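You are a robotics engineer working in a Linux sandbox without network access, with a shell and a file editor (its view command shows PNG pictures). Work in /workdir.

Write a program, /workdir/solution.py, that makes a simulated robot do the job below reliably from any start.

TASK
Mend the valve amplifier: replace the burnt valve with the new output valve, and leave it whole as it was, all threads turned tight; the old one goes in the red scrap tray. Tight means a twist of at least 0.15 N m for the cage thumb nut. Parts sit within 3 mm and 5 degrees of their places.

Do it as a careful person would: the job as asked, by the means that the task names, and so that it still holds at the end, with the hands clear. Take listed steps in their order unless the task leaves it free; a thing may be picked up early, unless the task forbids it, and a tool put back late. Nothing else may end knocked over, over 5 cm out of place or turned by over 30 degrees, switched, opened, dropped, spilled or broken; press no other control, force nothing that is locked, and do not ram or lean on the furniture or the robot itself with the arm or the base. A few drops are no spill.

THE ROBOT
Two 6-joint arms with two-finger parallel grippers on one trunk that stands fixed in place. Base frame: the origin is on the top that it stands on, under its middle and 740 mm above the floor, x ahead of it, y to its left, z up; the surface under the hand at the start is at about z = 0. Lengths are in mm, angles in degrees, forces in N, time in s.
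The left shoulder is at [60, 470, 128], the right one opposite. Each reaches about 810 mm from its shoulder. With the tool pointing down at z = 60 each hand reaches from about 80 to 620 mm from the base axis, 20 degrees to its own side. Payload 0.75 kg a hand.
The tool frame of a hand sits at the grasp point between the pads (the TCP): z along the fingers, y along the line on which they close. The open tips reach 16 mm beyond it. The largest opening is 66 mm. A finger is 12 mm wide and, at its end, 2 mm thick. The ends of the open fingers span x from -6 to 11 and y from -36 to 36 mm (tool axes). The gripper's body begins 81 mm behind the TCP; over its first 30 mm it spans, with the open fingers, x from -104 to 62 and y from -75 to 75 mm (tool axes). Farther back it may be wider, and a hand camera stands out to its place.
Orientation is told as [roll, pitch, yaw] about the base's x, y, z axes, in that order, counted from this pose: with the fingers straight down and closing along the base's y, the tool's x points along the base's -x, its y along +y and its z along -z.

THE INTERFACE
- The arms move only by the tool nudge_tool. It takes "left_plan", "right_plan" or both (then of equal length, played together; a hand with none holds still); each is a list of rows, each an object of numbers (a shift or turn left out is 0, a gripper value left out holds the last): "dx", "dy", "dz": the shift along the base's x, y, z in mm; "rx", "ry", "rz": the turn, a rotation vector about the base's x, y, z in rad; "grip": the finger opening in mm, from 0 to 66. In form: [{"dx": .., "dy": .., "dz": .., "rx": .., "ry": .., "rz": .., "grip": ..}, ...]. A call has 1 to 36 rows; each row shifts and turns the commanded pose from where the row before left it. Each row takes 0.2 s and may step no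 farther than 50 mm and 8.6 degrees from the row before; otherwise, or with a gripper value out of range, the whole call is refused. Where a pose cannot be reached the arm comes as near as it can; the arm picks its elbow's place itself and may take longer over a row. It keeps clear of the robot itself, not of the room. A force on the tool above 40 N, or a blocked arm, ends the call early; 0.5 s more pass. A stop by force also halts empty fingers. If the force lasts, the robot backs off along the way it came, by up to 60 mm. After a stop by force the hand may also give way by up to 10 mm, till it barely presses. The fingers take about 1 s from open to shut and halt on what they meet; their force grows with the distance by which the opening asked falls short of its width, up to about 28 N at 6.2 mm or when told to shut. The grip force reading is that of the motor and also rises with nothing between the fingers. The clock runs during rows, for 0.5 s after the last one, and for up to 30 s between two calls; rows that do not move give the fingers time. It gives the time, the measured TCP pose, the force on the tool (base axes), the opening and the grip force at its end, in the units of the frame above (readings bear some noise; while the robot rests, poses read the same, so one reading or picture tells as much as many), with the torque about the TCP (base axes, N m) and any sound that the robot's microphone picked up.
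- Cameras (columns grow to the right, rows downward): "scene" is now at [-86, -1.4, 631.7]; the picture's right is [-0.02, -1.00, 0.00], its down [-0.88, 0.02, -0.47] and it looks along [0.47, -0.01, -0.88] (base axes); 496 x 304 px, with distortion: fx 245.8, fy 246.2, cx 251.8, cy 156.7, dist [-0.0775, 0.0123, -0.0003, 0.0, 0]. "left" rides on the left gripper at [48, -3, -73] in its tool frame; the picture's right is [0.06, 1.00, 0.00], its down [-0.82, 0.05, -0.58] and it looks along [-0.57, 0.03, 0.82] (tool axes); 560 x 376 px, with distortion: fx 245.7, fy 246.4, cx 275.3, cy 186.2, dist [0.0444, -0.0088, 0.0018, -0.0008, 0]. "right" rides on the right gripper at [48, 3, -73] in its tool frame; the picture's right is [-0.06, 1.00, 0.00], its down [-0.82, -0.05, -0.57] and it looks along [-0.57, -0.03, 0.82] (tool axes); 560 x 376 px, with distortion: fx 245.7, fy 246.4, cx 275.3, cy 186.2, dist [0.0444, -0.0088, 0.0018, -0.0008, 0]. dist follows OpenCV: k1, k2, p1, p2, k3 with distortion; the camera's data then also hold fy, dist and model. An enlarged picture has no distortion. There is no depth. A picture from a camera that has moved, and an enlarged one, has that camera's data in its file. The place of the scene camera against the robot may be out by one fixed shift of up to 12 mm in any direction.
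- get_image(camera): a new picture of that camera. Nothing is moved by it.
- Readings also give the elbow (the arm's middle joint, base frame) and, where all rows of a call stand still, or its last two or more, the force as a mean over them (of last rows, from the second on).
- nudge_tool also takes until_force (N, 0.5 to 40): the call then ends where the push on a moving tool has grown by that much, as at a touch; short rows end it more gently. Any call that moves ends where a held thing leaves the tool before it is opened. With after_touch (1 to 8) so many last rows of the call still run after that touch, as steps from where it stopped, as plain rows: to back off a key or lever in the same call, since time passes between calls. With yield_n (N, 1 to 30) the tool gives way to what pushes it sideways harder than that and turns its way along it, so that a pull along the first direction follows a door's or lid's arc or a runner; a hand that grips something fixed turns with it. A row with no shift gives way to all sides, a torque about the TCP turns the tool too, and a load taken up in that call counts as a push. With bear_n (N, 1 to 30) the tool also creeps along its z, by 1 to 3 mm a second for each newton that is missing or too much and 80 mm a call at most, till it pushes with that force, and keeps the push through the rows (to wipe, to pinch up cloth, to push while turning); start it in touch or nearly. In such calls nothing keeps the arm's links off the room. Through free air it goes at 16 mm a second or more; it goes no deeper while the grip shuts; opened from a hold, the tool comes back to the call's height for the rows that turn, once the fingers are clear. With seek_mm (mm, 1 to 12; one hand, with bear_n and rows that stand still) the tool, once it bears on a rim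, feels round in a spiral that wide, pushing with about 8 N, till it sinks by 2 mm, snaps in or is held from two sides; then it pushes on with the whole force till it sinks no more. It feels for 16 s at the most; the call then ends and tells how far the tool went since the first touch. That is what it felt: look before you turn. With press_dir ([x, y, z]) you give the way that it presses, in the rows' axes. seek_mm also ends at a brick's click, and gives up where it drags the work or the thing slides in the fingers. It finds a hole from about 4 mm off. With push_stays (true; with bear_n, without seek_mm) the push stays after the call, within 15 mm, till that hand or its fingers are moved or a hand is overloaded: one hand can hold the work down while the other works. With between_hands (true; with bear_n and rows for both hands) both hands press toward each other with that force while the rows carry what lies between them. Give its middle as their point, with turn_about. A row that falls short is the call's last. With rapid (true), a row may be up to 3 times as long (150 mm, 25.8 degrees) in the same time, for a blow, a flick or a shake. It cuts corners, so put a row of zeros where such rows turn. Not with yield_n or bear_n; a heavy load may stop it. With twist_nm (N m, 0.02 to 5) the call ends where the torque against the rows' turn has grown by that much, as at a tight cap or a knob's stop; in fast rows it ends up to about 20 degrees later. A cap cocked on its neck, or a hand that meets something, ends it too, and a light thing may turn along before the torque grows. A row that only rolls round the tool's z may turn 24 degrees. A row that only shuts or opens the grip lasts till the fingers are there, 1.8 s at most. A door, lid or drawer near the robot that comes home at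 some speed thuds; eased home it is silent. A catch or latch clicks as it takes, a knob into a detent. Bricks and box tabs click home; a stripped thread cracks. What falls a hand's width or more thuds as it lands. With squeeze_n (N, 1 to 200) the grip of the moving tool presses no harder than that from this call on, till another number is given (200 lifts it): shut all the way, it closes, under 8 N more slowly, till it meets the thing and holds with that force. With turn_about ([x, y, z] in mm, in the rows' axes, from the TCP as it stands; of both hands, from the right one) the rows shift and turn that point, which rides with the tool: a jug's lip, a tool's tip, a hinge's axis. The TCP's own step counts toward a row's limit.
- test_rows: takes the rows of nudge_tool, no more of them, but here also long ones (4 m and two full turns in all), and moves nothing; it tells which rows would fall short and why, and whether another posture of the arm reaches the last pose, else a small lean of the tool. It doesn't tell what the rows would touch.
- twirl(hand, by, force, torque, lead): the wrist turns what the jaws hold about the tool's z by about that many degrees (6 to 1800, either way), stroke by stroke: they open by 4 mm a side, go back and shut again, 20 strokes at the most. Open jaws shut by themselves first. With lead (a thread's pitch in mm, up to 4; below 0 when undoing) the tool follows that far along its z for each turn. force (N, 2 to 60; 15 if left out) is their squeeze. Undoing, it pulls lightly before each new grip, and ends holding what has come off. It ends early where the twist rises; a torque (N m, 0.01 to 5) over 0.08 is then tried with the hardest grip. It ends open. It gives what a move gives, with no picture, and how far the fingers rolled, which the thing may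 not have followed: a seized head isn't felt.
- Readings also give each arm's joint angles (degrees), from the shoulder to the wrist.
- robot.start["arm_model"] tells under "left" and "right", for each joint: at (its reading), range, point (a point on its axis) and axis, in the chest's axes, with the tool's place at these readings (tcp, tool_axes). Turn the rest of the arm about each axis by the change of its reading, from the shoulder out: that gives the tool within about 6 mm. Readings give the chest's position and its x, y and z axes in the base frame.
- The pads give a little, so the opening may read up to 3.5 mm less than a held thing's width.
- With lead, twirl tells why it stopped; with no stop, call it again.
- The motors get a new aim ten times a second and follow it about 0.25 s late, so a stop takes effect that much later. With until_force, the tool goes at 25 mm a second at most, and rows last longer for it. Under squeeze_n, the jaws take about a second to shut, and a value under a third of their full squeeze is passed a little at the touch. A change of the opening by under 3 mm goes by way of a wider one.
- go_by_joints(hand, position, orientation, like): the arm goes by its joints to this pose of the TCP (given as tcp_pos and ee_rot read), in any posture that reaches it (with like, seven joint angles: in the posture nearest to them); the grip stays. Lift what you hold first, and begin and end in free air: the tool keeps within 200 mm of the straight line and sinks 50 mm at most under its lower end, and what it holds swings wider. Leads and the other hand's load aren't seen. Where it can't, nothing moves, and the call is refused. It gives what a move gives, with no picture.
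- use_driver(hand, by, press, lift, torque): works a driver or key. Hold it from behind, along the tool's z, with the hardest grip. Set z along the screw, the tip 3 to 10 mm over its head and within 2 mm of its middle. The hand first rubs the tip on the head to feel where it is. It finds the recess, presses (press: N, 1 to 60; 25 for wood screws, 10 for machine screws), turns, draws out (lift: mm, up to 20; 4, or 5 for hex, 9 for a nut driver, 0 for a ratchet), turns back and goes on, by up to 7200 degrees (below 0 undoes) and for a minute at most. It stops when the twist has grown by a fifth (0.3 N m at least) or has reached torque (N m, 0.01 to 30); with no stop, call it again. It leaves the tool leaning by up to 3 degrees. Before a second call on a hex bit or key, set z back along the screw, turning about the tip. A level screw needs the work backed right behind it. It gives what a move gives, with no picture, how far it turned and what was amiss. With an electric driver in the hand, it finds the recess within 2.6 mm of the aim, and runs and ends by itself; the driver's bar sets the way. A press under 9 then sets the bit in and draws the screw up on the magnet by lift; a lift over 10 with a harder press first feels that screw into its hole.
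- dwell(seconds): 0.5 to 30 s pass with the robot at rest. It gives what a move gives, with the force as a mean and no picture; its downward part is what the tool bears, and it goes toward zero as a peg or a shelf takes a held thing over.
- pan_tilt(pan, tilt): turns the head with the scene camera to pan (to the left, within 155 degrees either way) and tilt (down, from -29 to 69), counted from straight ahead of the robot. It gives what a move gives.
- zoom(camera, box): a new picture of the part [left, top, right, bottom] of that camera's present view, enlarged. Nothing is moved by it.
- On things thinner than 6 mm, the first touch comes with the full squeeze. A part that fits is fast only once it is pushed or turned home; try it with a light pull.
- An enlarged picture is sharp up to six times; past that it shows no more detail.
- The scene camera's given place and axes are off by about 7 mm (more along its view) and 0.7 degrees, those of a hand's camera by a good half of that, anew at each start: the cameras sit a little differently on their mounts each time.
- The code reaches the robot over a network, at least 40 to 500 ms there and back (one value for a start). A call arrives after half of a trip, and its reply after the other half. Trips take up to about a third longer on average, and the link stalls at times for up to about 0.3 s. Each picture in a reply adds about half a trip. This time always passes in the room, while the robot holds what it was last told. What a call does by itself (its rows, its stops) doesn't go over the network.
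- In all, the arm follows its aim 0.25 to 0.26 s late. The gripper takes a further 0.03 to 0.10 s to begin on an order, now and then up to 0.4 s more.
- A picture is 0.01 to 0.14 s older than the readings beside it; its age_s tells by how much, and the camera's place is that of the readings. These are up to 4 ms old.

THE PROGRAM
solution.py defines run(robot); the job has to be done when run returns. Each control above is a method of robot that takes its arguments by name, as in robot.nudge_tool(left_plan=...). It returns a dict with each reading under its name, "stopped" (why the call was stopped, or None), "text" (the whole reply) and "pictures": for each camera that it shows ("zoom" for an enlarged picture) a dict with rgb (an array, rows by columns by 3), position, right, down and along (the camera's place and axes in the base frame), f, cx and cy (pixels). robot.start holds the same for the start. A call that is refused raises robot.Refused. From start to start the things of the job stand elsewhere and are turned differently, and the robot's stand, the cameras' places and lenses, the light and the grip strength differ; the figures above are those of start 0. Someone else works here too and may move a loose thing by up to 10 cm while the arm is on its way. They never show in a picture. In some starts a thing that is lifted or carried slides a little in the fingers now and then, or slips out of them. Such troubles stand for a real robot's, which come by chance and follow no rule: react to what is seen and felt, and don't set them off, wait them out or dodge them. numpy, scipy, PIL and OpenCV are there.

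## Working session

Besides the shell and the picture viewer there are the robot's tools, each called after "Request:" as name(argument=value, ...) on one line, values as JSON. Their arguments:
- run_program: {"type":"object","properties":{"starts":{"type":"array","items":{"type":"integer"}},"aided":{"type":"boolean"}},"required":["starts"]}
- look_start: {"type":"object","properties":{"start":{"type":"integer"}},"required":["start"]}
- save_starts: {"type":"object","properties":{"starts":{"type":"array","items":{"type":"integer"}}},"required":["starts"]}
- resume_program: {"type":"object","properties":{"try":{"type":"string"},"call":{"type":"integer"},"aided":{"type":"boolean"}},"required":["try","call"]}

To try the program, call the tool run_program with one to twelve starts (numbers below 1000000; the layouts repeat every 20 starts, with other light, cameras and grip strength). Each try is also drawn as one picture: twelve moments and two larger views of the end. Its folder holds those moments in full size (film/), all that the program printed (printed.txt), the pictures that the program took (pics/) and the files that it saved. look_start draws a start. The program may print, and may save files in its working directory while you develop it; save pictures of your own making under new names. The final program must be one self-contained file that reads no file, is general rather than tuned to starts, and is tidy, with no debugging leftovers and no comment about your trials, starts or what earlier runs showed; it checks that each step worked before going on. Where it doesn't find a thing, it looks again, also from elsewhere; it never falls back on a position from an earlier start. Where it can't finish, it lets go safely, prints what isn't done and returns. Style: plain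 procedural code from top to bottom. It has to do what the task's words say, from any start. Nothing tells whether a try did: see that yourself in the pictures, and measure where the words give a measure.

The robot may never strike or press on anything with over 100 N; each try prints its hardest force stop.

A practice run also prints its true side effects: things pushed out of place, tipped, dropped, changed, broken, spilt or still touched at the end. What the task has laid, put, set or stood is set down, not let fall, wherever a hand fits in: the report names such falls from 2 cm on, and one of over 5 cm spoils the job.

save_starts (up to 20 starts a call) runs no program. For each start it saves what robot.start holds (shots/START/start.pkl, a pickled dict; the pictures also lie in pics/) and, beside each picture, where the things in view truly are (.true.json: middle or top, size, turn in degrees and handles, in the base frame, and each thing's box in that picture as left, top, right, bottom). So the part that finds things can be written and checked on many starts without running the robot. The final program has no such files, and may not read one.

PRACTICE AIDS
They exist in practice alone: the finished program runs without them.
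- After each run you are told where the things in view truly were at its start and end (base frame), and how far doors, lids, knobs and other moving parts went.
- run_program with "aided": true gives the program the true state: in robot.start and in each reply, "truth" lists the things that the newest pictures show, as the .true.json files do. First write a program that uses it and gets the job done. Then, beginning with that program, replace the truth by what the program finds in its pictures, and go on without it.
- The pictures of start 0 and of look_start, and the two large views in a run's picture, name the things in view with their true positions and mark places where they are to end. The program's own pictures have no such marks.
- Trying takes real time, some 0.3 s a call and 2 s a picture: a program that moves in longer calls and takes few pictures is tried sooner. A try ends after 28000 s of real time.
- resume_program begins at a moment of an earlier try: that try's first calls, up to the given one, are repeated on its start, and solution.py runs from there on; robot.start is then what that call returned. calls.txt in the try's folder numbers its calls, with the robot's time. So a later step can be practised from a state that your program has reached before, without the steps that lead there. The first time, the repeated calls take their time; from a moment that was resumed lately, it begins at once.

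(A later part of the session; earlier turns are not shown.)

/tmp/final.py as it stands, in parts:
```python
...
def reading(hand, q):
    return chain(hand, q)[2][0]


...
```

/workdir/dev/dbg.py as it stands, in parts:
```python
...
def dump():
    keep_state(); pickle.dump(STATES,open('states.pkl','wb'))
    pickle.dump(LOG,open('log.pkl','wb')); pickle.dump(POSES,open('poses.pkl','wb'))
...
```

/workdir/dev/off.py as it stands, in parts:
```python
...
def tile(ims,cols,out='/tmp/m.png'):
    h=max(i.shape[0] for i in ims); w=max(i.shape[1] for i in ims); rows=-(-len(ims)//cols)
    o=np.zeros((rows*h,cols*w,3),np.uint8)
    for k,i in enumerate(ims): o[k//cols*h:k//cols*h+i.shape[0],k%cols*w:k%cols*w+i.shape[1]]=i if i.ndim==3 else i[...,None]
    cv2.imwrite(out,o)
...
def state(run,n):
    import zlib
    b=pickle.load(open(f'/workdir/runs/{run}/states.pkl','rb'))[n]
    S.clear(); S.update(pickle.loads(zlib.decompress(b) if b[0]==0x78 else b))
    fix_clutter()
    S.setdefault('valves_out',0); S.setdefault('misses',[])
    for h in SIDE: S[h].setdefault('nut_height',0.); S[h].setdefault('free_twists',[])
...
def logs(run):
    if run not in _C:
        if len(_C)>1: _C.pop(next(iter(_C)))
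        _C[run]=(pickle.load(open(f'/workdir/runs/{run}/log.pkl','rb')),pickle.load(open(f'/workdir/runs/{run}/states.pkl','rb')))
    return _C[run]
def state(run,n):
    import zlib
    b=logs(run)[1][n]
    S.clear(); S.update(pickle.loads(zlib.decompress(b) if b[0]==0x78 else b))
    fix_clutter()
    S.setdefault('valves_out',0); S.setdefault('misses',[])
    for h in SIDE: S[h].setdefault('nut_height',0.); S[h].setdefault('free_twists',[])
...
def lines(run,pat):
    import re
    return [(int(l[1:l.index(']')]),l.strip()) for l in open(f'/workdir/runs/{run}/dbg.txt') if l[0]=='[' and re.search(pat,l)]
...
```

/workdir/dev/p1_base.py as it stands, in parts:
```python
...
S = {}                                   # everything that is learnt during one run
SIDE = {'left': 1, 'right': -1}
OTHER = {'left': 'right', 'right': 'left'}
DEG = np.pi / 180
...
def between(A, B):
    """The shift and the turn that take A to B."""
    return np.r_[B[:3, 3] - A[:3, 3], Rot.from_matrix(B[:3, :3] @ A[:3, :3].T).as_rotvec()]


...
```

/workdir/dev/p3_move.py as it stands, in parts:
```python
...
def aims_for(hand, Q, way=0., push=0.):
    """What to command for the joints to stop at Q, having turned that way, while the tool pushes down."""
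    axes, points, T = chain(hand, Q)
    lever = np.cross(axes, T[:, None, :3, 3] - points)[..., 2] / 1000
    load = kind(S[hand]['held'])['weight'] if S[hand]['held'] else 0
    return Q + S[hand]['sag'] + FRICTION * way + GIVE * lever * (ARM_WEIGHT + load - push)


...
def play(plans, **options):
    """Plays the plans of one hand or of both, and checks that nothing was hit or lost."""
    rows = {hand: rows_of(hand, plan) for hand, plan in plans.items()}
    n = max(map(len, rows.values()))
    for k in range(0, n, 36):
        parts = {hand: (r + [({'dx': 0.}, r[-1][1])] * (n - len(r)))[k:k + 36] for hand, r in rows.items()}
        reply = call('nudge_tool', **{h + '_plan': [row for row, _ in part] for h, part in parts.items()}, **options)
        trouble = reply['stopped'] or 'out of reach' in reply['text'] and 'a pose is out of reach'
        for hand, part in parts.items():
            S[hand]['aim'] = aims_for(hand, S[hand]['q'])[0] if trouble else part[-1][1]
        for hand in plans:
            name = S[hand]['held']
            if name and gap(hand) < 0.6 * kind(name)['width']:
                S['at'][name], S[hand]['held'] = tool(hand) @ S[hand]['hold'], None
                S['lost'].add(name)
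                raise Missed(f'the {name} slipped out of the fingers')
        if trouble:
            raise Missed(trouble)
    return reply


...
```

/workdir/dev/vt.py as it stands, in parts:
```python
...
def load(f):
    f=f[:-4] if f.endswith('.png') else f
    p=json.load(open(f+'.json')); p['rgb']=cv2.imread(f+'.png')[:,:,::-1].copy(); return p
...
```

```bash
cd /workdir; cat > /tmp/a.py <<'E'
exec(open('/workdir/dev/off.py').read())
run='033_start311'
L=logs(run)[0]
for n in range(196,252):
    nm,a,r=L[n-1]
    state(run,n-1); q0=S['left']['q'].copy(); a0=S['left']['aim'].copy()
    state(run,n); H=S['left']
    if nm=='nudge_tool':
        base=aims_for('left',H['q'])[0]-H['q']-H['sag']
        print(n,len(a['left_plan']),'daim',(H['aim']-a0)/DEG,'dq',(H['q']-q0)/DEG,'aim-q',(H['aim']-H['q'])/DEG,'sag',H['sag']/DEG,extra if 0 else '')
    else: print(n,nm,'dq',(H['q']-q0)/DEG)
print(H['q']/DEG, base/DEG)
E
python3 /tmp/a.py; cat /tmp/r1.txt
```

```text
196 get_image dq [-0.   -0.09  0.14 -0.05 -0.11  0.01]
197 16 daim [-18.82  -7.74  -0.42  -0.52   8.11  26.13] dq [-18.63  -7.19  -2.41  -0.46   9.05  26.02] aim-q [-0.04 -2.5   1.72  0.47 -1.41  0.32] sag [ 0.18 -0.7   1.    0.54 -0.68  0.19] 
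198 get_image dq [ 0.04 -0.09  0.07  0.04 -0.04  0.08]
199 get_image dq [-0.01 -0.02  0.02  0.    0.01 -0.  ]
200 zoom dq [0. 0. 0. 0. 0. 0.]
201 get_image dq [-0.   -0.    0.    0.   -0.    0.01]
202 3 daim [ 0.85  0.11  1.47 -0.3  -1.44  6.62] dq [ 0.38  0.    1.44 -0.26 -1.41  6.31] aim-q [ 0.39 -2.28  1.67  0.38 -1.41  0.55] sag [ 0.16 -0.79  1.    0.53 -0.76  0.21] 
203 2 daim [-0.54 -0.09  0.    0.09 -0.07 -0.29] dq [-0.01 -0.04  0.13 -0.04 -0.31  0.09] aim-q [-0.13 -2.34  1.54  0.5  -1.17  0.17] sag [ 0.15 -0.86  1.    0.53 -0.8   0.21] 
204 2 daim [-0.01 -0.07 -0.    0.   -0.05  0.  ] dq [ 0.03 -0.07  0.03 -0.1   0.01  0.04] aim-q [-0.18 -2.34  1.5   0.6  -1.23  0.13] sag [ 0.13 -0.9   1.    0.53 -0.85  0.21] 
205 2 daim [-0.02 -0.04  0.    0.   -0.05  0.  ] dq [-0.   -0.02 -0.    0.    0.03 -0.01] aim-q [-0.2  -2.35  1.51  0.6  -1.3   0.13] sag [ 0.1  -0.93  1.    0.53 -0.9   0.21] 
206 2 daim [-0.02  0.42  0.   -0.   -0.05  0.  ] dq [-0.04 -0.01  0.01  0.07  0.12 -0.05] aim-q [-0.18 -1.92  1.49  0.54 -1.48  0.18] sag [ 0.09 -0.93  1.    0.53 -0.97  0.21] 
207 2 daim [-0.01  0.   -0.   -0.   -0.07 -0.  ] dq [-0.02 -0.01  0.    0.    0.01 -0.02] aim-q [-0.17 -1.9   1.49  0.53 -1.56  0.19] sag [ 0.09 -0.93  1.    0.53 -1.    0.21] 
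208 get_image dq [-0.01  0.01  0.02 -0.01 -0.11  0.05]
209 2 daim [-0.12 -0.   -0.02  0.3  -0.03 -0.43] dq [-0.08  0.03  0.    0.27 -0.39 -0.07] aim-q [-0.21 -1.94  1.45  0.58 -1.08 -0.22] sag [ 0.08 -0.93  1.    0.53 -1.    0.18] 
210 2 daim [-0.01 -0.45 -0.   -0.11  0.1   0.28] dq [-0.06 -0.01  0.02 -0.09  0.59 -0.04] aim-q [-0.16 -2.38  1.43  0.57 -1.57  0.1 ] sag [ 0.08 -0.95  1.    0.53 -1.    0.18] 
211 2 daim [ 0.27  0.42  0.   -0.   -0.1   0.  ] dq [-0.09 -0.04  0.03  0.01 -0.31 -0.09] aim-q [ 0.19 -1.92  1.4   0.56 -1.36  0.19] sag [ 0.08 -0.95  1.    0.53 -1.    0.18] 
212 2 daim [ 0.26  0.   -0.   -0.   -0.    0.  ] dq [ 0.11 -0.01  0.01 -0.01  0.    0.11] aim-q [ 0.34 -1.91  1.39  0.57 -1.37  0.08] sag [ 0.08 -0.95  1.    0.53 -1.    0.18] 
213 2 daim [-0.26  0.    0.    0.   -0.   -0.  ] dq [0. 0. 0. 0. 0. 0.] aim-q [ 0.08 -1.91  1.39  0.57 -1.37  0.08] sag [ 0.08 -0.95  1.    0.53 -1.    0.18] 
214 2 daim [0. 0. 0. 0. 0. 0.] dq [ 0.01 -0.01 -0.   -0.    0.01  0.01] aim-q [ 0.07 -1.9   1.39  0.57 -1.38  0.07] sag [ 0.08 -0.95  1.    0.53 -1.    0.18] 
215 get_image dq [ 0.01 -0.04  0.1  -0.02 -0.13  0.05]
216 2 daim [ 0.01  0.55 -0.14 -0.05  0.27  0.02] dq [ 0.    0.05 -0.1  -0.01  0.22 -0.03] aim-q [ 0.07 -1.35  1.25  0.55 -1.2   0.08] sag [ 0.08 -0.9   1.    0.53 -1.    0.18] 
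217 2 daim [ 0.    0.05  0.   -0.   -0.1  -0.  ] dq [ 0.   -0.04  0.09 -0.   -0.04  0.  ] aim-q [ 0.07 -1.26  1.16  0.55 -1.26  0.07] sag [ 0.08 -0.83  1.    0.53 -1.    0.18] 
218 2 daim [-0.    0.07  0.    0.    0.    0.  ] dq [-0.01  0.01 -0.01  0.    0.   -0.01] aim-q [ 0.08 -1.2   1.18  0.55 -1.26  0.08] sag [ 0.08 -0.76  1.    0.53 -1.    0.18] 
219 2 daim [ 0.    0.07 -0.   -0.    0.   -0.  ] dq [-0.    0.    0.02 -0.   -0.02  0.  ] aim-q [ 0.08 -1.14  1.16  0.55 -1.24  0.08] sag [ 0.08 -0.7   1.    0.53 -1.    0.18] 
220 2 daim [-0.    0.06 -0.    0.    0.   -0.  ] dq [-0.    0.08 -0.11  0.03 -0.07 -0.01] aim-q [ 0.08 -1.16  1.27  0.52 -1.17  0.09] sag [ 0.08 -0.68  1.    0.53 -1.    0.18] 
221 2 daim [ 0.   -0.42 -0.   -0.    0.1  -0.  ] dq [ 0.02  0.    0.   -0.03  0.41  0.03] aim-q [ 0.06 -1.58  1.26  0.55 -1.48  0.06] sag [ 0.08 -0.68  1.    0.53 -1.    0.18] 
222 7 daim [-0.13  0.65  1.23 -0.   -1.53 -0.  ] dq [-0.02  0.04  1.23  0.03 -2.    0.01] aim-q [-0.05 -0.97  1.26  0.52 -1.01  0.05] sag [ 0.08 -0.68  1.    0.53 -1.    0.18] 
223 7 daim [ 0.12  0.15  0.74 -0.   -0.89 -0.  ] dq [-0.02  0.06  0.15  0.   -0.53 -0.01] aim-q [ 0.09 -0.89  1.86  0.52 -1.36  0.06] sag [ 0.08 -0.68  1.    0.53 -1.    0.18] 
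224 4 daim [ 0.   -2.   -3.73 -0.27  1.77  0.12] dq [ 0.05 -0.45 -2.6  -0.17  1.63  0.23] aim-q [ 0.04 -2.44  0.72  0.42 -1.23 -0.04] sag [ 0.08 -0.68  1.    0.53 -1.    0.18] 
225 5 daim [-0.21  1.58  1.29  0.36  1.29 -0.42] dq [-0.09  0.26  0.44  0.2   1.25 -0.15] aim-q [-0.08 -1.12  1.57  0.57 -1.19 -0.31] sag [ 0.1  -0.65  1.    0.52 -1.    0.14] 
226 get_image dq [ 0.02  0.02  0.01 -0.03 -0.06  0.08]
227 get_image dq [-0.   -0.01  0.03 -0.   -0.   -0.  ]
228 zoom dq [0. 0. 0. 0. 0. 0.]
229 get_image dq [ 0.    0.   -0.01 -0.    0.01 -0.  ]
230 3 daim [ 0.53 -0.48  0.69 -0.12 -0.88  0.4 ] dq [ 0.12  0.03  0.88 -0.07 -0.94  0.12] aim-q [ 0.32 -1.65  1.35  0.56 -1.09 -0.1 ] sag [ 0.09 -0.65  1.    0.52 -1.    0.14] 
231 2 daim [-0.54  0.   -0.    0.    0.1  -0.3 ] dq [ 0.03 -0.03  0.08 -0.    0.27  0.03] aim-q [-0.25 -1.61  1.26  0.57 -1.26 -0.43] sag [ 0.06 -0.65  1.    0.52 -1.    0.09] 
232 2 daim [-0.03 -0.    0.    0.   -0.1  -0.05] dq [-0.05 -0.02  0.02  0.1   0.02 -0.06] aim-q [-0.22 -1.6   1.25  0.47 -1.38 -0.43] sag [ 0.05 -0.65  1.    0.52 -1.    0.04] 
233 2 daim [-0.01  0.   -0.   -0.   -0.   -0.04] dq [-0.01  0.01 -0.01  0.    0.   -0.01] aim-q [-0.22 -1.61  1.26  0.47 -1.39 -0.46] sag [ 0.05 -0.65  1.    0.52 -1.    0.  ] 
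234 2 daim [ 0.26 -0.    0.   -0.    0.   -0.04] dq [ 0.01  0.   -0.    0.02 -0.02 -0.4 ] aim-q [ 0.03 -1.61  1.26  0.45 -1.38 -0.1 ] sag [ 0.05 -0.65  1.    0.52 -1.    0.04] 
235 2 daim [ 0.    0.   -0.   -0.   -0.    0.64] dq [ 0.    0.    0.01 -0.01 -0.01  0.1 ] aim-q [ 0.03 -1.61  1.25  0.45 -1.36  0.43] sag [ 0.05 -0.65  1.    0.52 -1.    0.06] 
236 get_image dq [-0.   -0.05  0.08 -0.02 -0.1   0.06]
237 2 daim [-0.3   0.49 -0.05  0.09  0.18 -0.32] dq [-0.03 -0.    0.03  0.05 -0.05 -0.09] aim-q [-0.24 -1.07  1.09  0.51 -1.04  0.15] sag [ 0.04 -0.61  1.    0.52 -1.    0.06] 
238 2 daim [-0.01  0.04 -0.   -0.   -0.   -0.  ] dq [-0.    0.06 -0.06 -0.03  0.09  0.  ] aim-q [-0.24 -1.09  1.15  0.54 -1.13  0.15] sag [ 0.03 -0.6   1.    0.52 -1.    0.06] 
239 2 daim [-0.01 -0.44 -0.    0.   -0.1   0.  ] dq [-0.08 -0.02  0.03  0.03 -0.11  0.01] aim-q [-0.17 -1.51  1.12  0.51 -1.13  0.13] sag [ 0.05 -0.6   1.    0.52 -1.    0.06] 
240 2 daim [ 0.54 -0.    0.   -0.    0.1  -0.  ] dq [ 0.05  0.02 -0.   -0.1  -0.04  0.06] aim-q [ 0.32 -1.53  1.12  0.61 -0.98  0.07] sag [ 0.05 -0.6   1.    0.52 -1.    0.06] 
241 2 daim [-0.26  0.   -0.    0.1   0.    0.  ] dq [ 0.01 -0.01  0.01 -0.   -0.    0.01] aim-q [ 0.05 -1.52  1.11  0.71 -0.98  0.06] sag [ 0.05 -0.6   1.    0.54 -1.    0.06] 
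242 2 daim [ 0.    0.   -0.    0.02 -0.    0.  ] dq [-0.05  0.01  0.01  0.1   0.02 -0.06] aim-q [ 0.09 -1.53  1.1   0.63 -0.99  0.11] sag [ 0.05 -0.6   1.    0.54 -1.    0.06] 
243 get_image dq [-0.   -0.05  0.06 -0.05 -0.06  0.09]
244 2 daim [-0.05  0.45 -0.01  0.07 -0.01 -0.05] dq [-0.02 -0.02  0.09  0.33  0.08 -0.04] aim-q [ 0.06 -1.    0.94  0.41 -1.03  0.01] sag [ 0.05 -0.55  1.    0.5  -1.    0.06] 
245 2 daim [-0.    0.05  0.   -0.24 -0.   -0.  ] dq [ 0.05 -0.    0.02 -0.1  -0.05  0.06] aim-q [ 0.02 -0.95  0.92  0.27 -0.97 -0.05] sag [ 0.05 -0.5   1.    0.48 -1.    0.06] 
246 2 daim [-0.26  0.05 -0.   -0.02  0.    0.  ] dq [-0.2   0.03 -0.01  0.01 -0.03 -0.2 ] aim-q [-0.05 -0.93  0.92  0.24 -0.95  0.15] sag [ 0.11 -0.46  1.    0.45 -1.    0.06] 
247 2 daim [ 0.58  0.03  0.   -0.03 -0.   -0.  ] dq [ 0.13  0.04 -0.03 -0.   -0.01  0.03] aim-q [ 0.4  -0.94  0.95  0.21 -0.93  0.12] sag [ 0.12 -0.45  1.    0.43 -1.    0.06] 
248 2 daim [ 0.01 -0.44 -0.   -0.02  0.    0.  ] dq [ 0.05  0.03 -0.06 -0.07  0.54  0.07] aim-q [ 0.36 -1.41  1.02  0.26 -1.47  0.05] sag [ 0.11 -0.45  1.    0.42 -1.    0.06] 
249 2 daim [-0.53  0.   -0.    0.09 -0.1  -0.  ] dq [-0.06 -0.03  0.02 -0.15 -0.15 -0.14] aim-q [-0.11 -1.38  1.    0.5  -1.42  0.19] sag [ 0.12 -0.45  1.    0.42 -1.    0.06] 
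250 6 daim [ 0.42  0.65  1.23 -0.   -1.43 -0.  ] dq [ 0.05  0.14  0.8  -0.04 -1.48  0.08] aim-q [ 0.26 -0.87  1.43  0.53 -1.37  0.11] sag [ 0.12 -0.45  1.    0.42 -1.    0.06] 
251 6 daim [-0.27  0.15  0.74  0.05 -0.88 -0.  ] dq [-0.01 -0.03  0.29  0.   -0.89 -0.01] aim-q [ 0.01 -0.69  1.88  0.59 -1.37  0.12] sag [ 0.12 -0.45  1.    0.42 -1.    0.06] 
[67.06 20.54 76.94 -2.18 78.74 71.28] [ 0.   -0.96 -0.74 -0.02 -0.01 -0.  ]
 420 0 1 2 . # # # # # # # # # # # # # . . . 4 2 1 0 0 0 0 0 0 0 0 
 395 0 0 2 . # # # # # # # # # # # # # # # 3 2 0 0 0 0 0 0 0 0 0 0 
 370 0 0 2 3 # # # # # # # # # # # # # # # . 1 0 0 0 0 0 0 0 0 0 0 
```

```bash
cd /workdir; cat > /tmp/a.py <<'E'
exec(open('/workdir/dev/off.py').read())
run='033_start311'
L=logs(run)[0]
for n in list(range(44,58))+list(range(60,200,12))+list(range(878,890))+[900,930,960,1000]:
    nm,a,r=L[n-1]
    state(run,n-1); q0=S['left']['q'].copy(); a0=S['left']['aim'].copy()
    state(run,n); H=S['left']
    d=between(reading('left',H['q']),reading('left',H['aim']))
    print(n,nm[:5],len(a.get('left_plan',[])),'aim-q',(H['aim']-H['q'])/DEG,'sag',H['sag']/DEG,d[:3],d[3:]/DEG,r['stopped'] and r['stopped'][:60])
E
python3 /tmp/a.py; cat /tmp/r1.txt
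```

```text
44 nudge 25 aim-q [ 0.11 -0.81 -0.36  0.08 -0.2   0.56] sag [ 0.09 -0.11  0.26  0.05 -0.02  0.09] [ 0.87 -3.33  6.9 ] [-1.24 -0.62  0.47] None
45 nudge 17 aim-q [ 0.12 -0.83 -0.32  0.09 -0.31  0.77] sag [ 0.09 -0.12  0.28  0.05 -0.02  0.09] [ 0.86 -3.51  6.82] [-1.34 -0.65  0.68] None
46 nudge 17 aim-q [ 0.1  -0.81 -0.36  0.07 -0.18  0.65] sag [ 0.09 -0.12  0.27  0.05 -0.02  0.09] [ 0.91 -3.24  6.9 ] [-1.23 -0.62  0.58] None
47 nudge 17 aim-q [ 0.09 -0.79 -0.4   0.06 -0.07  0.45] sag [ 0.09 -0.11  0.26  0.05 -0.02  0.09] [ 0.92 -3.05  6.93] [-1.13 -0.59  0.38] None
48 nudge 4 aim-q [ 0.06 -1.55 -0.62 -0.11 -0.41 -0.05] sag [ 0.09 -0.11  0.26  0.05 -0.02  0.09] [ 2.8  -4.8  13.09] [-2.16 -1.4  -0.17] None
49 nudge 3 aim-q [ 0.09 -1.3  -1.19  0.03  0.33  0.14] sag [ 0.09 -0.11  0.15  0.05  0.01  0.09] [ 2.37 -5.24 14.24] [-1.88 -1.08  0.07] None
50 nudge 13 aim-q [ 0.09 -0.71 -0.48  0.03  0.01  0.09] sag [ 0.09 -0.11  0.15  0.05  0.01  0.09] [ 1.58 -3.02  5.96] [-0.96 -0.69  0.01] stopped in row 10 (left hand): the held thing left the tool;
51 nudge 1 aim-q [ 0.09 -0.65 -0.34  0.04 -0.14  0.09] sag [ 0.09 -0.11  0.15  0.05  0.01  0.09] [ 1.33 -2.69  5.  ] [-0.92 -0.65  0.02] None
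52 nudge 1 aim-q [ 0.07 -0.71 -0.14  0.21 -0.43  0.09] sag [ 0.09 -0.11  0.15  0.05  0.01  0.09] [ 0.93 -2.89  4.4 ] [-1.14 -0.63  0.11] None
53 nudge 6 aim-q [ 0.12 -1.13 -0.23  0.19 -0.39  0.2 ] sag [ 0.09 -0.1   0.3   0.05 -0.06  0.09] [ 0.59 -2.81  7.1 ] [-1.51 -0.91  0.14] None
54 nudge 0 aim-q [ 0.14 -1.15 -0.17  0.19 -0.43  0.22] sag [ 0.09 -0.1   0.3   0.05 -0.06  0.09] [ 0.39 -2.71  6.9 ] [-1.51 -0.91  0.14] None
55 nudge 0 aim-q [ 0.15 -1.08 -0.11  0.16 -0.46  0.25] sag [ 0.09 -0.1   0.3   0.05 -0.06  0.09] [ 0.29 -2.51  6.3 ] [-1.42 -0.88  0.14] None
56 nudge 0 aim-q [ 0.16 -1.11 -0.    0.15 -0.54  0.26] sag [ 0.09 -0.1   0.3   0.05 -0.06  0.09] [ 0.09 -2.31  5.9 ] [-1.42 -0.88  0.14] None
57 nudge 10 aim-q [-0.14 -0.99 -0.23  0.16  0.13  0.14] sag [ 0.1  -0.08  0.45  0.05 -0.05  0.16] [-1.86  1.21  5.46] [-0.71 -0.84  0.27] None
60 get_i 0 aim-q [-0.06 -0.93 -0.09  0.05  0.11  0.21] sag [ 0.1  -0.08  0.45  0.05 -0.05  0.16] [-1.96  1.31  4.46] [-0.53 -0.75  0.27] None
72 nudge 0 aim-q [-0.03 -0.8   0.2   0.06  0.05  0.24] sag [ 0.1  -0.08  0.45  0.05 -0.05  0.16] [-2.36  1.31  2.36] [-0.36 -0.43  0.26] None
84 nudge 0 aim-q [ 0.06 -0.67  0.34  0.04  0.01  0.33] sag [ 0.1  -0.08  0.45  0.05 -0.05  0.16] [-2.46  1.01  1.06] [-0.22 -0.25  0.26] None
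96 get_i 0 aim-q [ 0.49 -0.84  0.28  0.08 -0.5   0.39] sag [ 0.15 -0.19  0.6   0.05 -0.08  0.15] [-4.06 -1.39  5.5 ] [-1.04 -0.33 -0.13] None
108 nudge 2 aim-q [-0.04 -0.74  0.99  0.25 -0.43  0.18] sag [ 0.17 -0.29  1.    0.07 -0.41  0.15] [-1.63  2.48  0.76] [-0.27  0.17  0.23] None
120 nudge 2 aim-q [-0.19 -0.89  0.76 -0.38 -0.56  0.41] sag [ 0.1  -0.24  1.   -0.07 -0.45  0.2 ] [-1.34  2.61  0.68] [ 0.08 -0.76  0.42] None
132 zoom 0 aim-q [ 0.37 -1.33  0.13  0.06 -0.09  0.46] sag [ 0.11 -0.3   1.   -0.07 -0.4   0.19] [-3.63  0.09  5.03] [-0.75 -1.07  0.07] None
144 nudge 0 aim-q [ 0.25 -1.11  0.58  0.06 -0.17  0.33] sag [ 0.11 -0.3   1.   -0.07 -0.4   0.19] [-3.83  0.79  1.73] [-0.45 -0.57  0.06] None
156 nudge 0 aim-q [ 0.13 -1.    0.61  0.11 -0.19  0.11] sag [ 0.11 -0.3   1.   -0.07 -0.4   0.19] [-3.43  0.99  1.03] [-0.4  -0.44 -0.04] None
168 zoom 0 aim-q [ 0.16 -0.93  0.6   0.06 -0.16  0.13] sag [ 0.11 -0.3   1.   -0.07 -0.4   0.19] [-3.33  0.99  0.83] [-0.31 -0.39 -0.04] None
180 get_i 0 aim-q [ 0.55 -0.59 -0.15  0.33 -0.58  0.8 ] sag [ 0.18 -0.23  1.   -0.07 -0.44  0.26] [-5.67 -2.95  5.91] [-1.38  0.28  0.26] None
192 nudge 8 aim-q [ 0.21 -0.41  0.63  0.4  -0.64 -0.13] sag [ 0.16 -0.29  0.96  0.54 -0.59  0.24] [-3.17  0.33  0.28] [-0.44  0.35 -0.24] None
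878 nudge 5 aim-q [ 0.74  0.23  0.86 -0.34 -1.1   1.21] sag [ 0.7   0.18  0.97 -0.01 -0.98  0.62] [-3.79  0.47 -4.27] [ 0.06 -0.16  0.21] None
879 nudge 1 aim-q [ 0.78  0.1   0.9  -0.37 -1.29  1.18] sag [ 0.7   0.18  0.97 -0.01 -0.98  0.62] [-3.49 -0.13 -3.77] [-0.15 -0.34  0.11] None
880 nudge 4 aim-q [ 0.75 -0.79  0.01 -0.13 -1.29  0.73] sag [ 0.7   0.18  0.97 -0.01 -0.98  0.62] [ 0.78 -6.69  4.04] [-1.67 -1.27 -0.14] None
881 nudge 4 aim-q [ 1.   -0.83 -0.07 -0.14 -0.82  0.74] sag [ 0.7   0.18  0.97 -0.01 -0.98  0.62] [-0.85 -6.4   4.41] [-1.37 -1.07 -0.38] None
882 nudge 1 aim-q [ 0.7  -0.35  0.42 -0.01 -0.98  0.62] sag [ 0.7   0.18  0.97 -0.01 -0.98  0.62] [-2.05 -2.9   0.03] [-0.76 -0.51 -0.12] stopped in row 1 (left hand): the held thing left the tool; 
883 nudge 1 aim-q [ 0.78 -0.36  0.44 -0.04 -1.12  0.81] sag [ 0.7   0.18  0.97 -0.01 -0.98  0.62] [-2.05 -3.4   0.03] [-0.87 -0.6  -0.01] None
884 nudge 1 aim-q [ 0.7  -0.32  0.39 -0.01 -0.97  0.61] sag [ 0.7   0.18  0.97 -0.01 -0.98  0.62] [-1.95 -3.    0.03] [-0.76 -0.51 -0.12] None
885 nudge 0 aim-q [ 0.76 -0.36  0.44 -0.12 -1.04  0.74] sag [ 0.7   0.18  0.97 -0.01 -0.98  0.62] [-1.95 -3.    0.03] [-0.77 -0.61 -0.11] None
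886 nudge 13 aim-q [ 0.11 -1.69  0.3   0.16 -0.48  0.73] sag [ 0.59 -0.07  1.   -0.01 -0.92  0.58] [-3.25  0.77  5.83] [-1.17 -1.5   0.58] None
887 pan_t 0 aim-q [ 0.13 -1.71  0.38  0.16 -0.53  0.74] sag [ 0.59 -0.07  1.   -0.01 -0.92  0.58] [-3.35  0.77  5.53] [-1.17 -1.5   0.58] None
888 get_i 0 aim-q [ 0.13 -1.71  0.38  0.16 -0.53  0.74] sag [ 0.59 -0.07  1.   -0.01 -0.92  0.58] [-3.35  0.77  5.53] [-1.17 -1.5   0.58] None
889 zoom 0 aim-q [ 0.13 -1.71  0.38  0.16 -0.53  0.74] sag [ 0.59 -0.07  1.   -0.01 -0.92  0.58] [-3.35  0.77  5.53] [-1.17 -1.5   0.58] None
900 nudge 22 aim-q [ 1.23  0.66  0.23 -0.13 -0.33  1.11] sag [ 0.72  0.18  0.85 -0.01 -0.84  0.68] [-4.89 -0.87 -3.57] [-0.04 -0.18 -0.62] None
930 nudge 6 aim-q [ 1.14 -0.26  1.   -0.29 -1.14  1.12] sag [ 0.73 -0.17  0.96  0.15 -0.67  0.78] [-5.24 -0.85 -2.81] [-0.26 -0.37 -0.23] None
960 get_i 0 aim-q [ 0.37 -1.49  0.53  0.11 -0.4   0.65] sag [ 0.66 -0.36  1.    0.03 -0.85  0.81] [-4.12  0.16  3.67] [-0.85 -1.1   0.25] None
1000 nudge 25 aim-q [ 0.8  -0.98  0.36 -0.03 -0.94  0.42] sag [ 0.67 -0.2   0.96  0.03 -0.78  0.77] [-3.36 -4.24  4.6 ] [-1.37 -0.79 -0.43] None
 420 0 1 2 . # # # # # # # # # # # # # . . . 4 2 1 0 0 0 0 0 0 0 0 
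 395 0 0 2 . # # # # # # # # # # # # # # # 3 2 0 0 0 0 0 0 0 0 0 0 
 370 0 0 2 3 # # # # # # # # # # # # # # # . 1 0 0 0 0 0 0 0 0 0 0 
 345 0 0 0 2 . . # # # # # # # # # # # # # . . . . . . # 0 0 0 0 0 
 320 0 0 0 0 2 # # # # # # # # # # # # # 2 # # . # # . # 1 0 0 0 0 
```

```bash
cd /workdir; cat > /tmp/a.py <<'E'
exec(open('/workdir/dev/off.py').read())
import os
for run in sorted(os.path.basename(d) for d in glob.glob('/workdir/runs/03[13]_*')):
    L=logs(run)[0]
    n=[n for n,l in lines(run,'STEP putting the cage')][0]
    stops={h:sum(1 for nm,a,r in L[:n] if r['stopped'] and h in r['stopped']) for h in SIDE}
    state(run,n); out=run
    for h in SIDE:
        H=S[h]; out+=f" | {h[0]} {stops[h]} {H['sag']/DEG}"
    print(out)
E
python3 /tmp/a.py; cat /tmp/r1.txt
```

```text
031_start200 | l 0 [ 0.05  0.16  0.19  0.07 -0.19 -0.14] | r 0 [ 0.16 -0.47  0.32  0.1  -0.04  0.35]
031_start201 | l 0 [ 0.07 -0.24  0.07  0.03  0.11 -0.03] | r 0 [-0.14  0.12  0.12 -0.03 -0.11  0.  ]
031_start202 | l 0 [-0.04  0.09 -0.15 -0.05  0.04  0.28] | r 0 [ 0.07 -0.05 -0.05  0.03  0.1   0.3 ]
031_start203 | l 0 [ 0.11 -0.2  -0.02  0.02  0.07  0.03] | r 0 [ 0.08 -0.02 -0.36  0.01  0.21 -0.11]
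031_start206 | l 0 [ 0.28  0.25  0.08  0.   -0.11  0.09] | r 0 [-0.02 -0.04 -0.22 -0.02  0.09 -0.04]
031_start207 | l 0 [ 0.    0.23 -0.21  0.05  0.11 -0.11] | r 0 [-0.17 -0.72  0.44  0.09 -0.1  -0.16]
031_start209 | l 0 [-0.04 -0.27  0.32  0.03 -0.24 -0.08] | r 0 [-0.19 -0.09  0.27  0.   -0.01 -0.03]
031_start210 | l 0 [ 0.03 -0.5   0.57  0.05 -0.33 -0.12] | r 0 [ 0.08  0.34 -0.45 -0.05  0.22  0.07]
031_start212 | l 0 [ 0.03 -0.22  0.31 -0.06 -0.02  0.12] | r 0 [-0.16 -0.45 -0.06 -0.03  0.08 -0.12]
031_start213 | l 0 [-0.11 -0.14  0.17  0.04  0.12 -0.03] | r 0 [-0.11 -0.78  0.56  0.12 -0.32 -0.05]
031_start218 | l 0 [ 0.26  0.1  -0.28 -0.04  0.05  0.03] | r 0 [-0.11  0.14 -0.08  0.03  0.05 -0.22]
031_start219 | l 0 [ 0.09  0.29  0.05  0.07 -0.03 -0.01] | r 0 [-0.18  0.29 -0.34  0.04  0.06 -0.15]
033_start300 | l 0 [ 0.2   0.03  0.07  0.07 -0.03  0.08] | r 0 [-0.08  0.77 -0.86  0.11  0.38  0.02]
033_start302 | l 0 [ 0.08 -0.15 -0.22  0.08  0.32  0.14] | r 0 [ 0.12 -0.24  0.17  0.05  0.04  0.2 ]
033_start304 | l 0 [-0.09 -0.25 -0.02  0.08  0.12 -0.06] | r 0 [-0.01 -0.03  0.18  0.13  0.08 -0.12]
033_start305 | l 0 [-0.01  0.03  0.21 -0.04 -0.06  0.07] | r 0 [ 0.03 -1.    0.85 -0.19 -0.67 -0.11]
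033_start308 | l 0 [-0.18  0.12 -0.04  0.1   0.08 -0.26] | r 0 [ 0.04 -0.75  0.63  0.03 -0.11 -0.08]
033_start309 | l 0 [ 0.   -0.34  0.28  0.15 -0.26  0.28] | r 0 [ 0.08  0.18  0.08  0.29  0.07 -0.13]
033_start311 | l 1 [ 0.56 -0.39  1.    0.21 -0.95  0.53] | r 0 [ 0.08  0.31 -0.55  0.06  0.34 -0.21]
033_start314 | l 0 [ 0.1  -0.3  -0.04 -0.05  0.18  0.18] | r 0 [-0.07 -0.17  0.16 -0.04 -0.11 -0.02]
033_start315 | l 0 [ 0.17 -0.22  0.2  -0.   -0.02  0.05] | r 0 [-0.1   0.33 -0.27 -0.08  0.19 -0.16]
033_start316 | l 0 [ 0.11  0.17 -0.23  0.02  0.07  0.2 ] | r 0 [ 0.19  0.03 -0.07 -0.01 -0.    0.18]
033_start317 | l 0 [ 0.09 -0.04  0.06 -0.01  0.14  0.02] | r 0 [ 0.28 -0.16 -0.02 -0.12  0.18  0.24]
033_start318 | l 0 [ 0.11 -0.28  0.2  -0.    0.05 -0.18] | r 0 [-0.06 -0.2   0.23  0.07  0.06  0.07]
 420 0 1 2 . # # # # # # # # # # # # # . . . 4 2 1 0 0 0 0 0 0 0 0 
 395 0 0 2 . # # # # # # # # # # # # # # # 3 2 0 0 0 0 0 0 0 0 0 0 
 370 0 0 2 3 # # # # # # # # # # # # # # # . 1 0 0 0 0 0 0 0 0 0 0 
 345 0 0 0 2 . . # # # # # # # # # # # # # . . . . . . # 0 0 0 0 0 
 320 0 0 0 0 2 # # # # # # # # # # # # # 2 # # . # # . # 1 0 0 0 0 
 295 0 0 0 0 1 # # # # # # # # # # # # # 1 # # # # # # # 1 0 0 0 0 
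 270 0 0 0 0 1 # # # # # # # # # # # # # 1 # # # # # # # 0 0 0 0 0 
 245 0 0 0 0 0 # # # # # # # # # # # # # 1 # # # # # # # . 0 0 0 0 
 220 1 1 0 0 0 # # # # # # # # # # # # # 1 0 # # # # # # # # # # 1 
 195 2 1 1 0 0 # # # # # # # # # # # # # 1 0 # # # # # # # # # # 2 
 170 2 2 1 1 0 # # # # # # # # # # # # # 0 0 # # # # # # # # # # 2 
 145 3 2 2 1 0 0 0 0 3 3 3 # # # # # # 0 0 0 0 0 0 0 0 0 0 2 2 2 3 
 120 # 3 2 1 1 0 0 0 1 1 1 1 1 1 . 0 0 0 0 0 0 0 0 0 0 0 1 1 2 3 . 
  95 # 3 2 1 1 0 0 0 0 0 0 0 0 0 . 1 1 0 0 0 0 0 0 0 0 0 1 1 2 3 # 
  70 # 3 2 2 1 0 0 0 0 0 0 0 0 2 2 # 3 2 0 0 0 0 0 0 0 0 1 2 2 3 # 
  45 # 3 2 2 1 0 0 0 0 0 0 0 1 3 # # # # 1 0 0 0 0 0 0 0 1 2 2 3 # 
  20 # 3 2 1 1 0 0 0 0 0 0 0 2 # # # # # 3 0 0 0 0 0 0 0 1 1 2 3 # 
  -5 # 3 2 1 1 0 0 0 0 0 0 1 2 # # # # # 2 1 0 0 0 0 0 0 1 1 2 3 # 
77.54503607749939
```

```bash
cd /workdir; cat > /tmp/a.py <<'E'
exec(open('/workdir/dev/off.py').read())
import os,zlib
D=[]
for run in sorted(os.path.basename(d) for d in glob.glob('/workdir/runs/03[13]_*')):
    L,ST=logs(run)
    st={n:pickle.loads(zlib.decompress(b)) for n,b in ST.items()}
    for n in range(20,len(L)):
        nm,a,r=L[n-1]
        if nm!='nudge_tool' or n+1 not in st: continue
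        for h in SIDE:
            if h+'_plan' in a and OTHER[h]+'_plan' not in a and not r['stopped']:
                A,B=st[n-1][h],st[n][h]
                free=not np.array_equal(A['sag'],B['sag'])
                D.append(dict(run=run,n=n,h=h,rows=len(a[h+'_plan']),free=free,q0=A['q'],q1=B['q'],a0=A['aim'],a1=B['aim'],sag=A['sag'],held=A['held'],prev=L[n-2][0],dt=r['time']-st[n-1]['now']['time']))
pickle.dump(D,open('/tmp/moves.pkl','wb')); print(len(D))
E
python3 /tmp/a.py; cat > /tmp/b.py <<'E'
import pickle,numpy as np
np.set_printoptions(precision=2,suppress=True,linewidth=200)
D=pickle.load(open('/tmp/moves.pkl','rb')); DEG=np.pi/180
E=[d for d in D if d['free'] and d['rows']==2 and d['prev']=='nudge_tool' and np.abs(d['a1']-d['a0']).max()<1.2*DEG]
print(len(E))
da=np.array([d['a1']-d['a0'] for d in E])/DEG; dq=np.array([d['q1']-d['q0'] for d in E])/DEG
X=np.linalg.lstsq(da,dq,rcond=None)[0]; print('rows: daim j -> dq'); print(X); print('rms',dq.std(0),(dq-da@X).std(0), da.std(0))
for h in ('left','right'):
    m=np.array([d['h']==h for d in E]); print(h); print(np.linalg.lstsq(da[m],dq[m],rcond=None)[0])
E
python3 /tmp/b.py
```

```text
5524
1126
rows: daim j -> dq
[[ 0.16 -0.01 -0.02 -0.02  0.02  0.04]
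 [-0.01  0.08 -0.09  0.    0.03 -0.  ]
 [-0.   -0.12  0.29  0.01 -0.08 -0.01]
 [ 0.04 -0.    0.02  0.64  0.04  0.1 ]
 [ 0.05  0.07  0.05 -0.04  1.11  0.03]
 [-0.   -0.03  0.07 -0.01 -0.04  0.29]]
rms [0.1  0.14 0.22 0.13 0.26 0.15] [0.09 0.13 0.18 0.12 0.21 0.14] [0.27 0.39 0.4  0.08 0.12 0.22]
left
[[ 0.18 -0.01 -0.01 -0.02 -0.    0.05]
 [-0.    0.1  -0.07  0.02  0.03 -0.02]
 [ 0.   -0.1   0.2  -0.01 -0.06 -0.  ]
 [ 0.05 -0.04  0.    0.61  0.01  0.09]
 [ 0.06  0.01  0.11 -0.04  1.01  0.05]
 [-0.01 -0.02  0.05 -0.   -0.01  0.27]]
right
[[ 0.12 -0.04 -0.05 -0.02  0.06  0.03]
 [-0.01  0.04 -0.12 -0.04  0.04  0.03]
 [-0.01 -0.13  0.37  0.02 -0.09 -0.02]
 [ 0.05  0.09  0.02  0.68  0.08  0.11]
 [ 0.03  0.17  0.   -0.03  1.26 -0.02]
 [ 0.   -0.04  0.1  -0.01 -0.09  0.32]]
```

```bash
cd /workdir; for d in runs/0{1[5-9],2,3}*; do if [ -f $d/dbg.txt ]; then s=$(grep -E "TROUBLE|MISSED" $d/dbg.txt | grep -E "slipped|not where" | sed -E 's/TROUBLE//; s/ out of the fingers//' | cut -c1-75 | head -4 | tr '\n' '|'); [ -n "$s" ] && echo "$(basename $d) $s"; fi; done; ls -d runs/0{1[5-9],2,3}* | wc -l
```

```text
018_start1 [20] MISSED the amplifier is not where it was|
018_start7 [162] MISSED the new valve is not where it was|
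024_start1 [469]  putting the thumb nuts on the amplifier is not where it was|[473]  putting the thumb nuts on the amplifier is not where it was|[481]  putting the thumb nuts on the amplifier is not where it was|[485]  putting the thumb nuts on the amplifier is not where it was|
024_start18 [531]  fitting the new valve the new valve is not where it was|
024_start2 [243]  putting the cage back the cage is not where it was|
024_start4 [686]  fitting the new valve the amplifier is not where it was|
024_start8 [88]  taking the cage off the amplifier is not where it was|[108]  taking the cage off the amplifier is not where it was|[128]  taking the cage off the amplifier is not where it was|[148]  taking the cage off the amplifier is not where it was|
028_start100 [107]  taking the cage off the cage slipped|
028_start110 [240]  putting the thumb nuts on the left nut is not where it was|
031_start203 [276]  putting the thumb nuts on the right nut is not where it was|
031_start210 [291]  putting the thumb nuts on the right nut is not where it was|
031_start212 [257]  putting the thumb nuts on the right nut is not where it was|
033_start304 [274]  putting the thumb nuts on the right nut is not where it was |
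033_start308 [239]  putting the thumb nuts on the left nut is not where it was |
033_start311 [50]  undoing the thumb nuts the left nut slipped |[881]  putting the thumb nuts on the left nut slipped |
033_start316 [248]  putting the thumb nuts on the left nut is not where it was |
033_start317 [232]  putting the cage back the cage slipped |[268]  putting the cage back the cage is not where it was |[303]  putting the cage back the cage is not where it was |[347]  putting the cage back the cage is not where it was |
75
```

View /workdir/runs/033_start317/film.png

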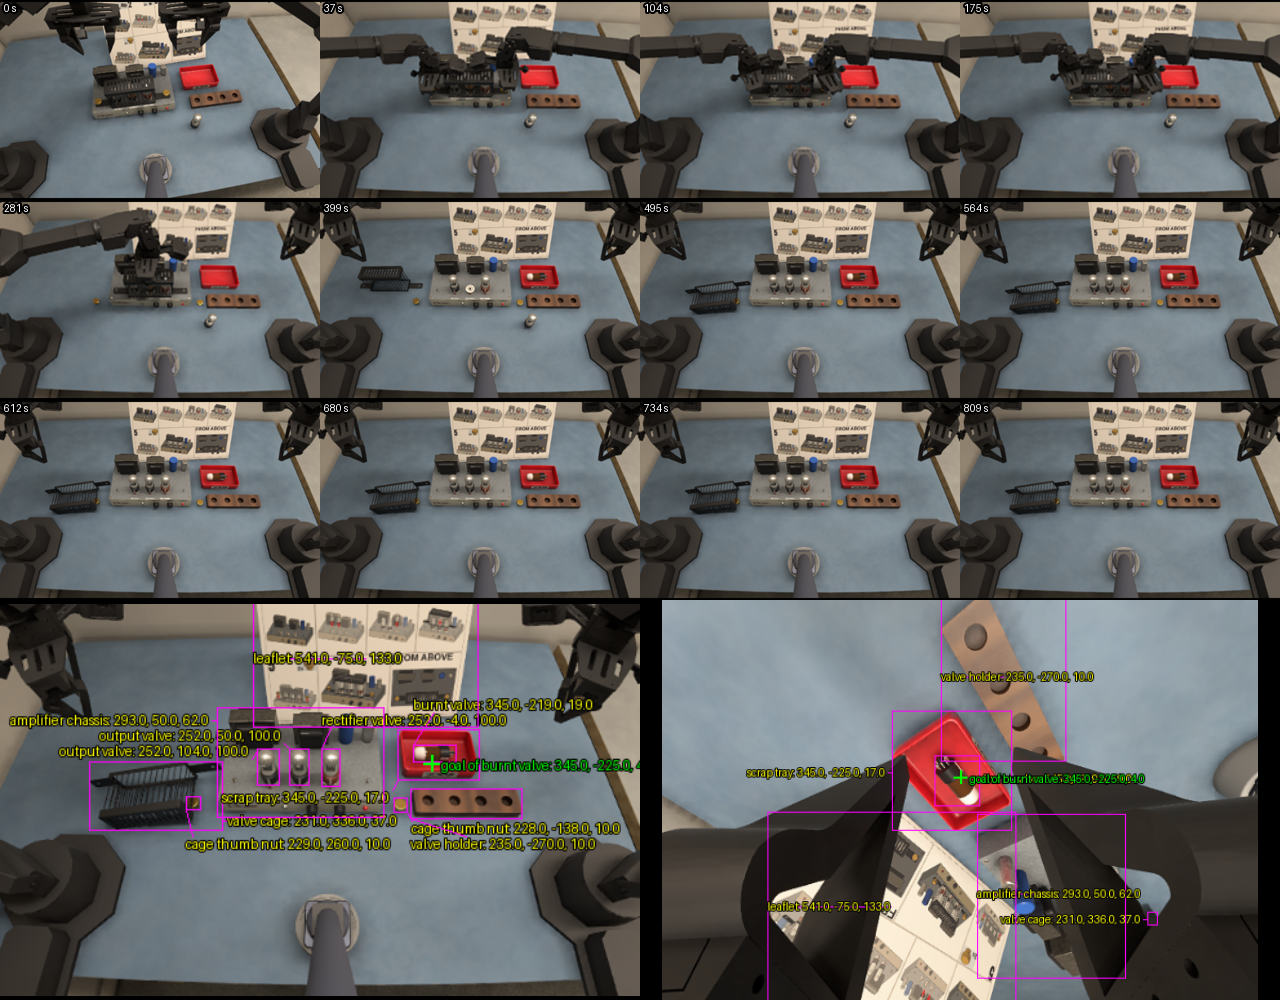

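```bash
cd /workdir; rm -f /tmp/m.png; cat > /tmp/a.py <<'E'
exec(open('/workdir/dev/off.py').read())
run='033_start317'
L=logs(run)[0]
for n,l in lines(run,'cage|TROUBLE'):
    if 222<n<275: print(l[:170])
ims=[]
for n in range(233,275):
    nm,a,r=L[n-1]
    if nm=='get_image' and a['camera']!='scene' or nm=='zoom' and glob.glob(f'runs/{run}/f{n:04d}_cage*'):
        ims.append(list(r['pictures'].values())[0]['rgb'][:,:,::-1]); print(n,nm,ims[-1].shape)
tile(ims[:1]+ims[-5:],2)
E
python3 /tmp/a.py
```

```text
[223] sight cage score 0.83 n 175 x [0.36 0.05 0.28] [ 0.04 -0.19 -0.06]
[231] hold cage score 0.76 n 160 x [ 0.14 -0.03 -0.17] [ 0.18 -0.38  0.05]
[232] TROUBLE putting the cage back the cage slipped out of the fingers
[245] cage at [-44. 280.   0.] score 0.45 n 292 x [-0.92 -0.2  -0.1 ] [-0.02 -0.11 -0.05]
[246] cage at [228. 564.   0.] score 0.25 n 290 x [2.06 2.24 0.48] [ 0.14 -0.38 -0.25]
[247] cage at [-328.  388.    0.] score 0.17 n 242 x [ 0.5  -1.22 -0.06] [0.01 0.01 1.07]
[248] cage at [  68. -192.    0.] score 0.32 n 254 x [-0.86  1.03 -0.07] [0.05 0.06 0.02]
[249] cage at [  88. -296.    4.] score 0.28 n 253 x [1.44 0.8  0.1 ] [ 0.01  0.11 -1.05]
[250] cage at [-312. -456.    0.] score 0.12 n 309 x [-0.37  0.03  0.01] [-0.02  0.01  2.94]
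[251] cage at [ 0.  0. 56.] score 0.31 n 245 x [-0.12  0.55 -0.01] [-0.04  0.    0.12]
[251] survey {'tray': '[  92.27 -275.41   -0.4 ] tilt [ 0.23 -0.08] yaw 0.1', 'left nut': '[-23.21 211.51   0.03] tilt [-0.01  0.02] yaw -0.0', 'right nut': '[ -25.23 -18
[260] cage at [-53.97 251.95   0.  ] score 0.43 n 291 x [-0.21 -0.07  0.03] [ 0.02 -0.06 -1.07]
[261] cage at [-44. 280.   0.] score 0.45 n 292 x [-0.97 -0.31 -0.04] [-0.01 -0.09 -0.09]
[262] cage at [-328.  388.    0.] score 0.18 n 230 x [ 0.09 -0.23 -0.03] [ 0.09 -0.    0.55]
[263] cage at [228. 564.   0.] score 0.23 n 290 x [4.36 0.28 0.37] [ 0.05 -0.14 -1.84]
[264] cage at [ 228. -256.    0.] score 0.28 n 316 x [ 0.24 -1.19 -0.02] [ 0.05 -0.    0.44]
[265] cage at [-312. -456.    0.] score 0.12 n 309 x [-0.53  0.36 -0.03] [-0.01  0.02  2.81]
[266] cage at [ 228. -700.    0.] score 0.20 n 292 x [ 1.   -1.45  0.17] [ 0.01 -0.    0.93]
[266] survey {'tray': '[  92.08 -275.38   -0.26] tilt [ 0.2  -0.08] yaw 0.2', 'right nut': '[ -25.32 -188.94    0.01] tilt [0.03 0.03] yaw -0.0', 'burnt valve': '[  91.93
[266] take cage left [-54.14 251.89  93.5 ] tilt [-0.   -0.17] yaw -80.3
[268] sight cage score 0.36 n 178 x [14.9  16.46  1.15] [-0.31 -0.08 -5.1 ]
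[268] TROUBLE putting the cage back the cage is not where it was
245 zoom (305, 496, 3)
246 zoom (305, 496, 3)
247 zoom (305, 496, 3)
248 zoom (305, 496, 3)
249 zoom (305, 496, 3)
250 zoom (305, 496, 3)
251 zoom (305, 496, 3)
260 zoom (305, 496, 3)
261 zoom (305, 496, 3)
262 zoom (305, 496, 3)
263 zoom (305, 496, 3)
264 zoom (305, 496, 3)
265 zoom (305, 496, 3)
266 zoom (305, 496, 3)
268 get_image (376, 560, 3)
```

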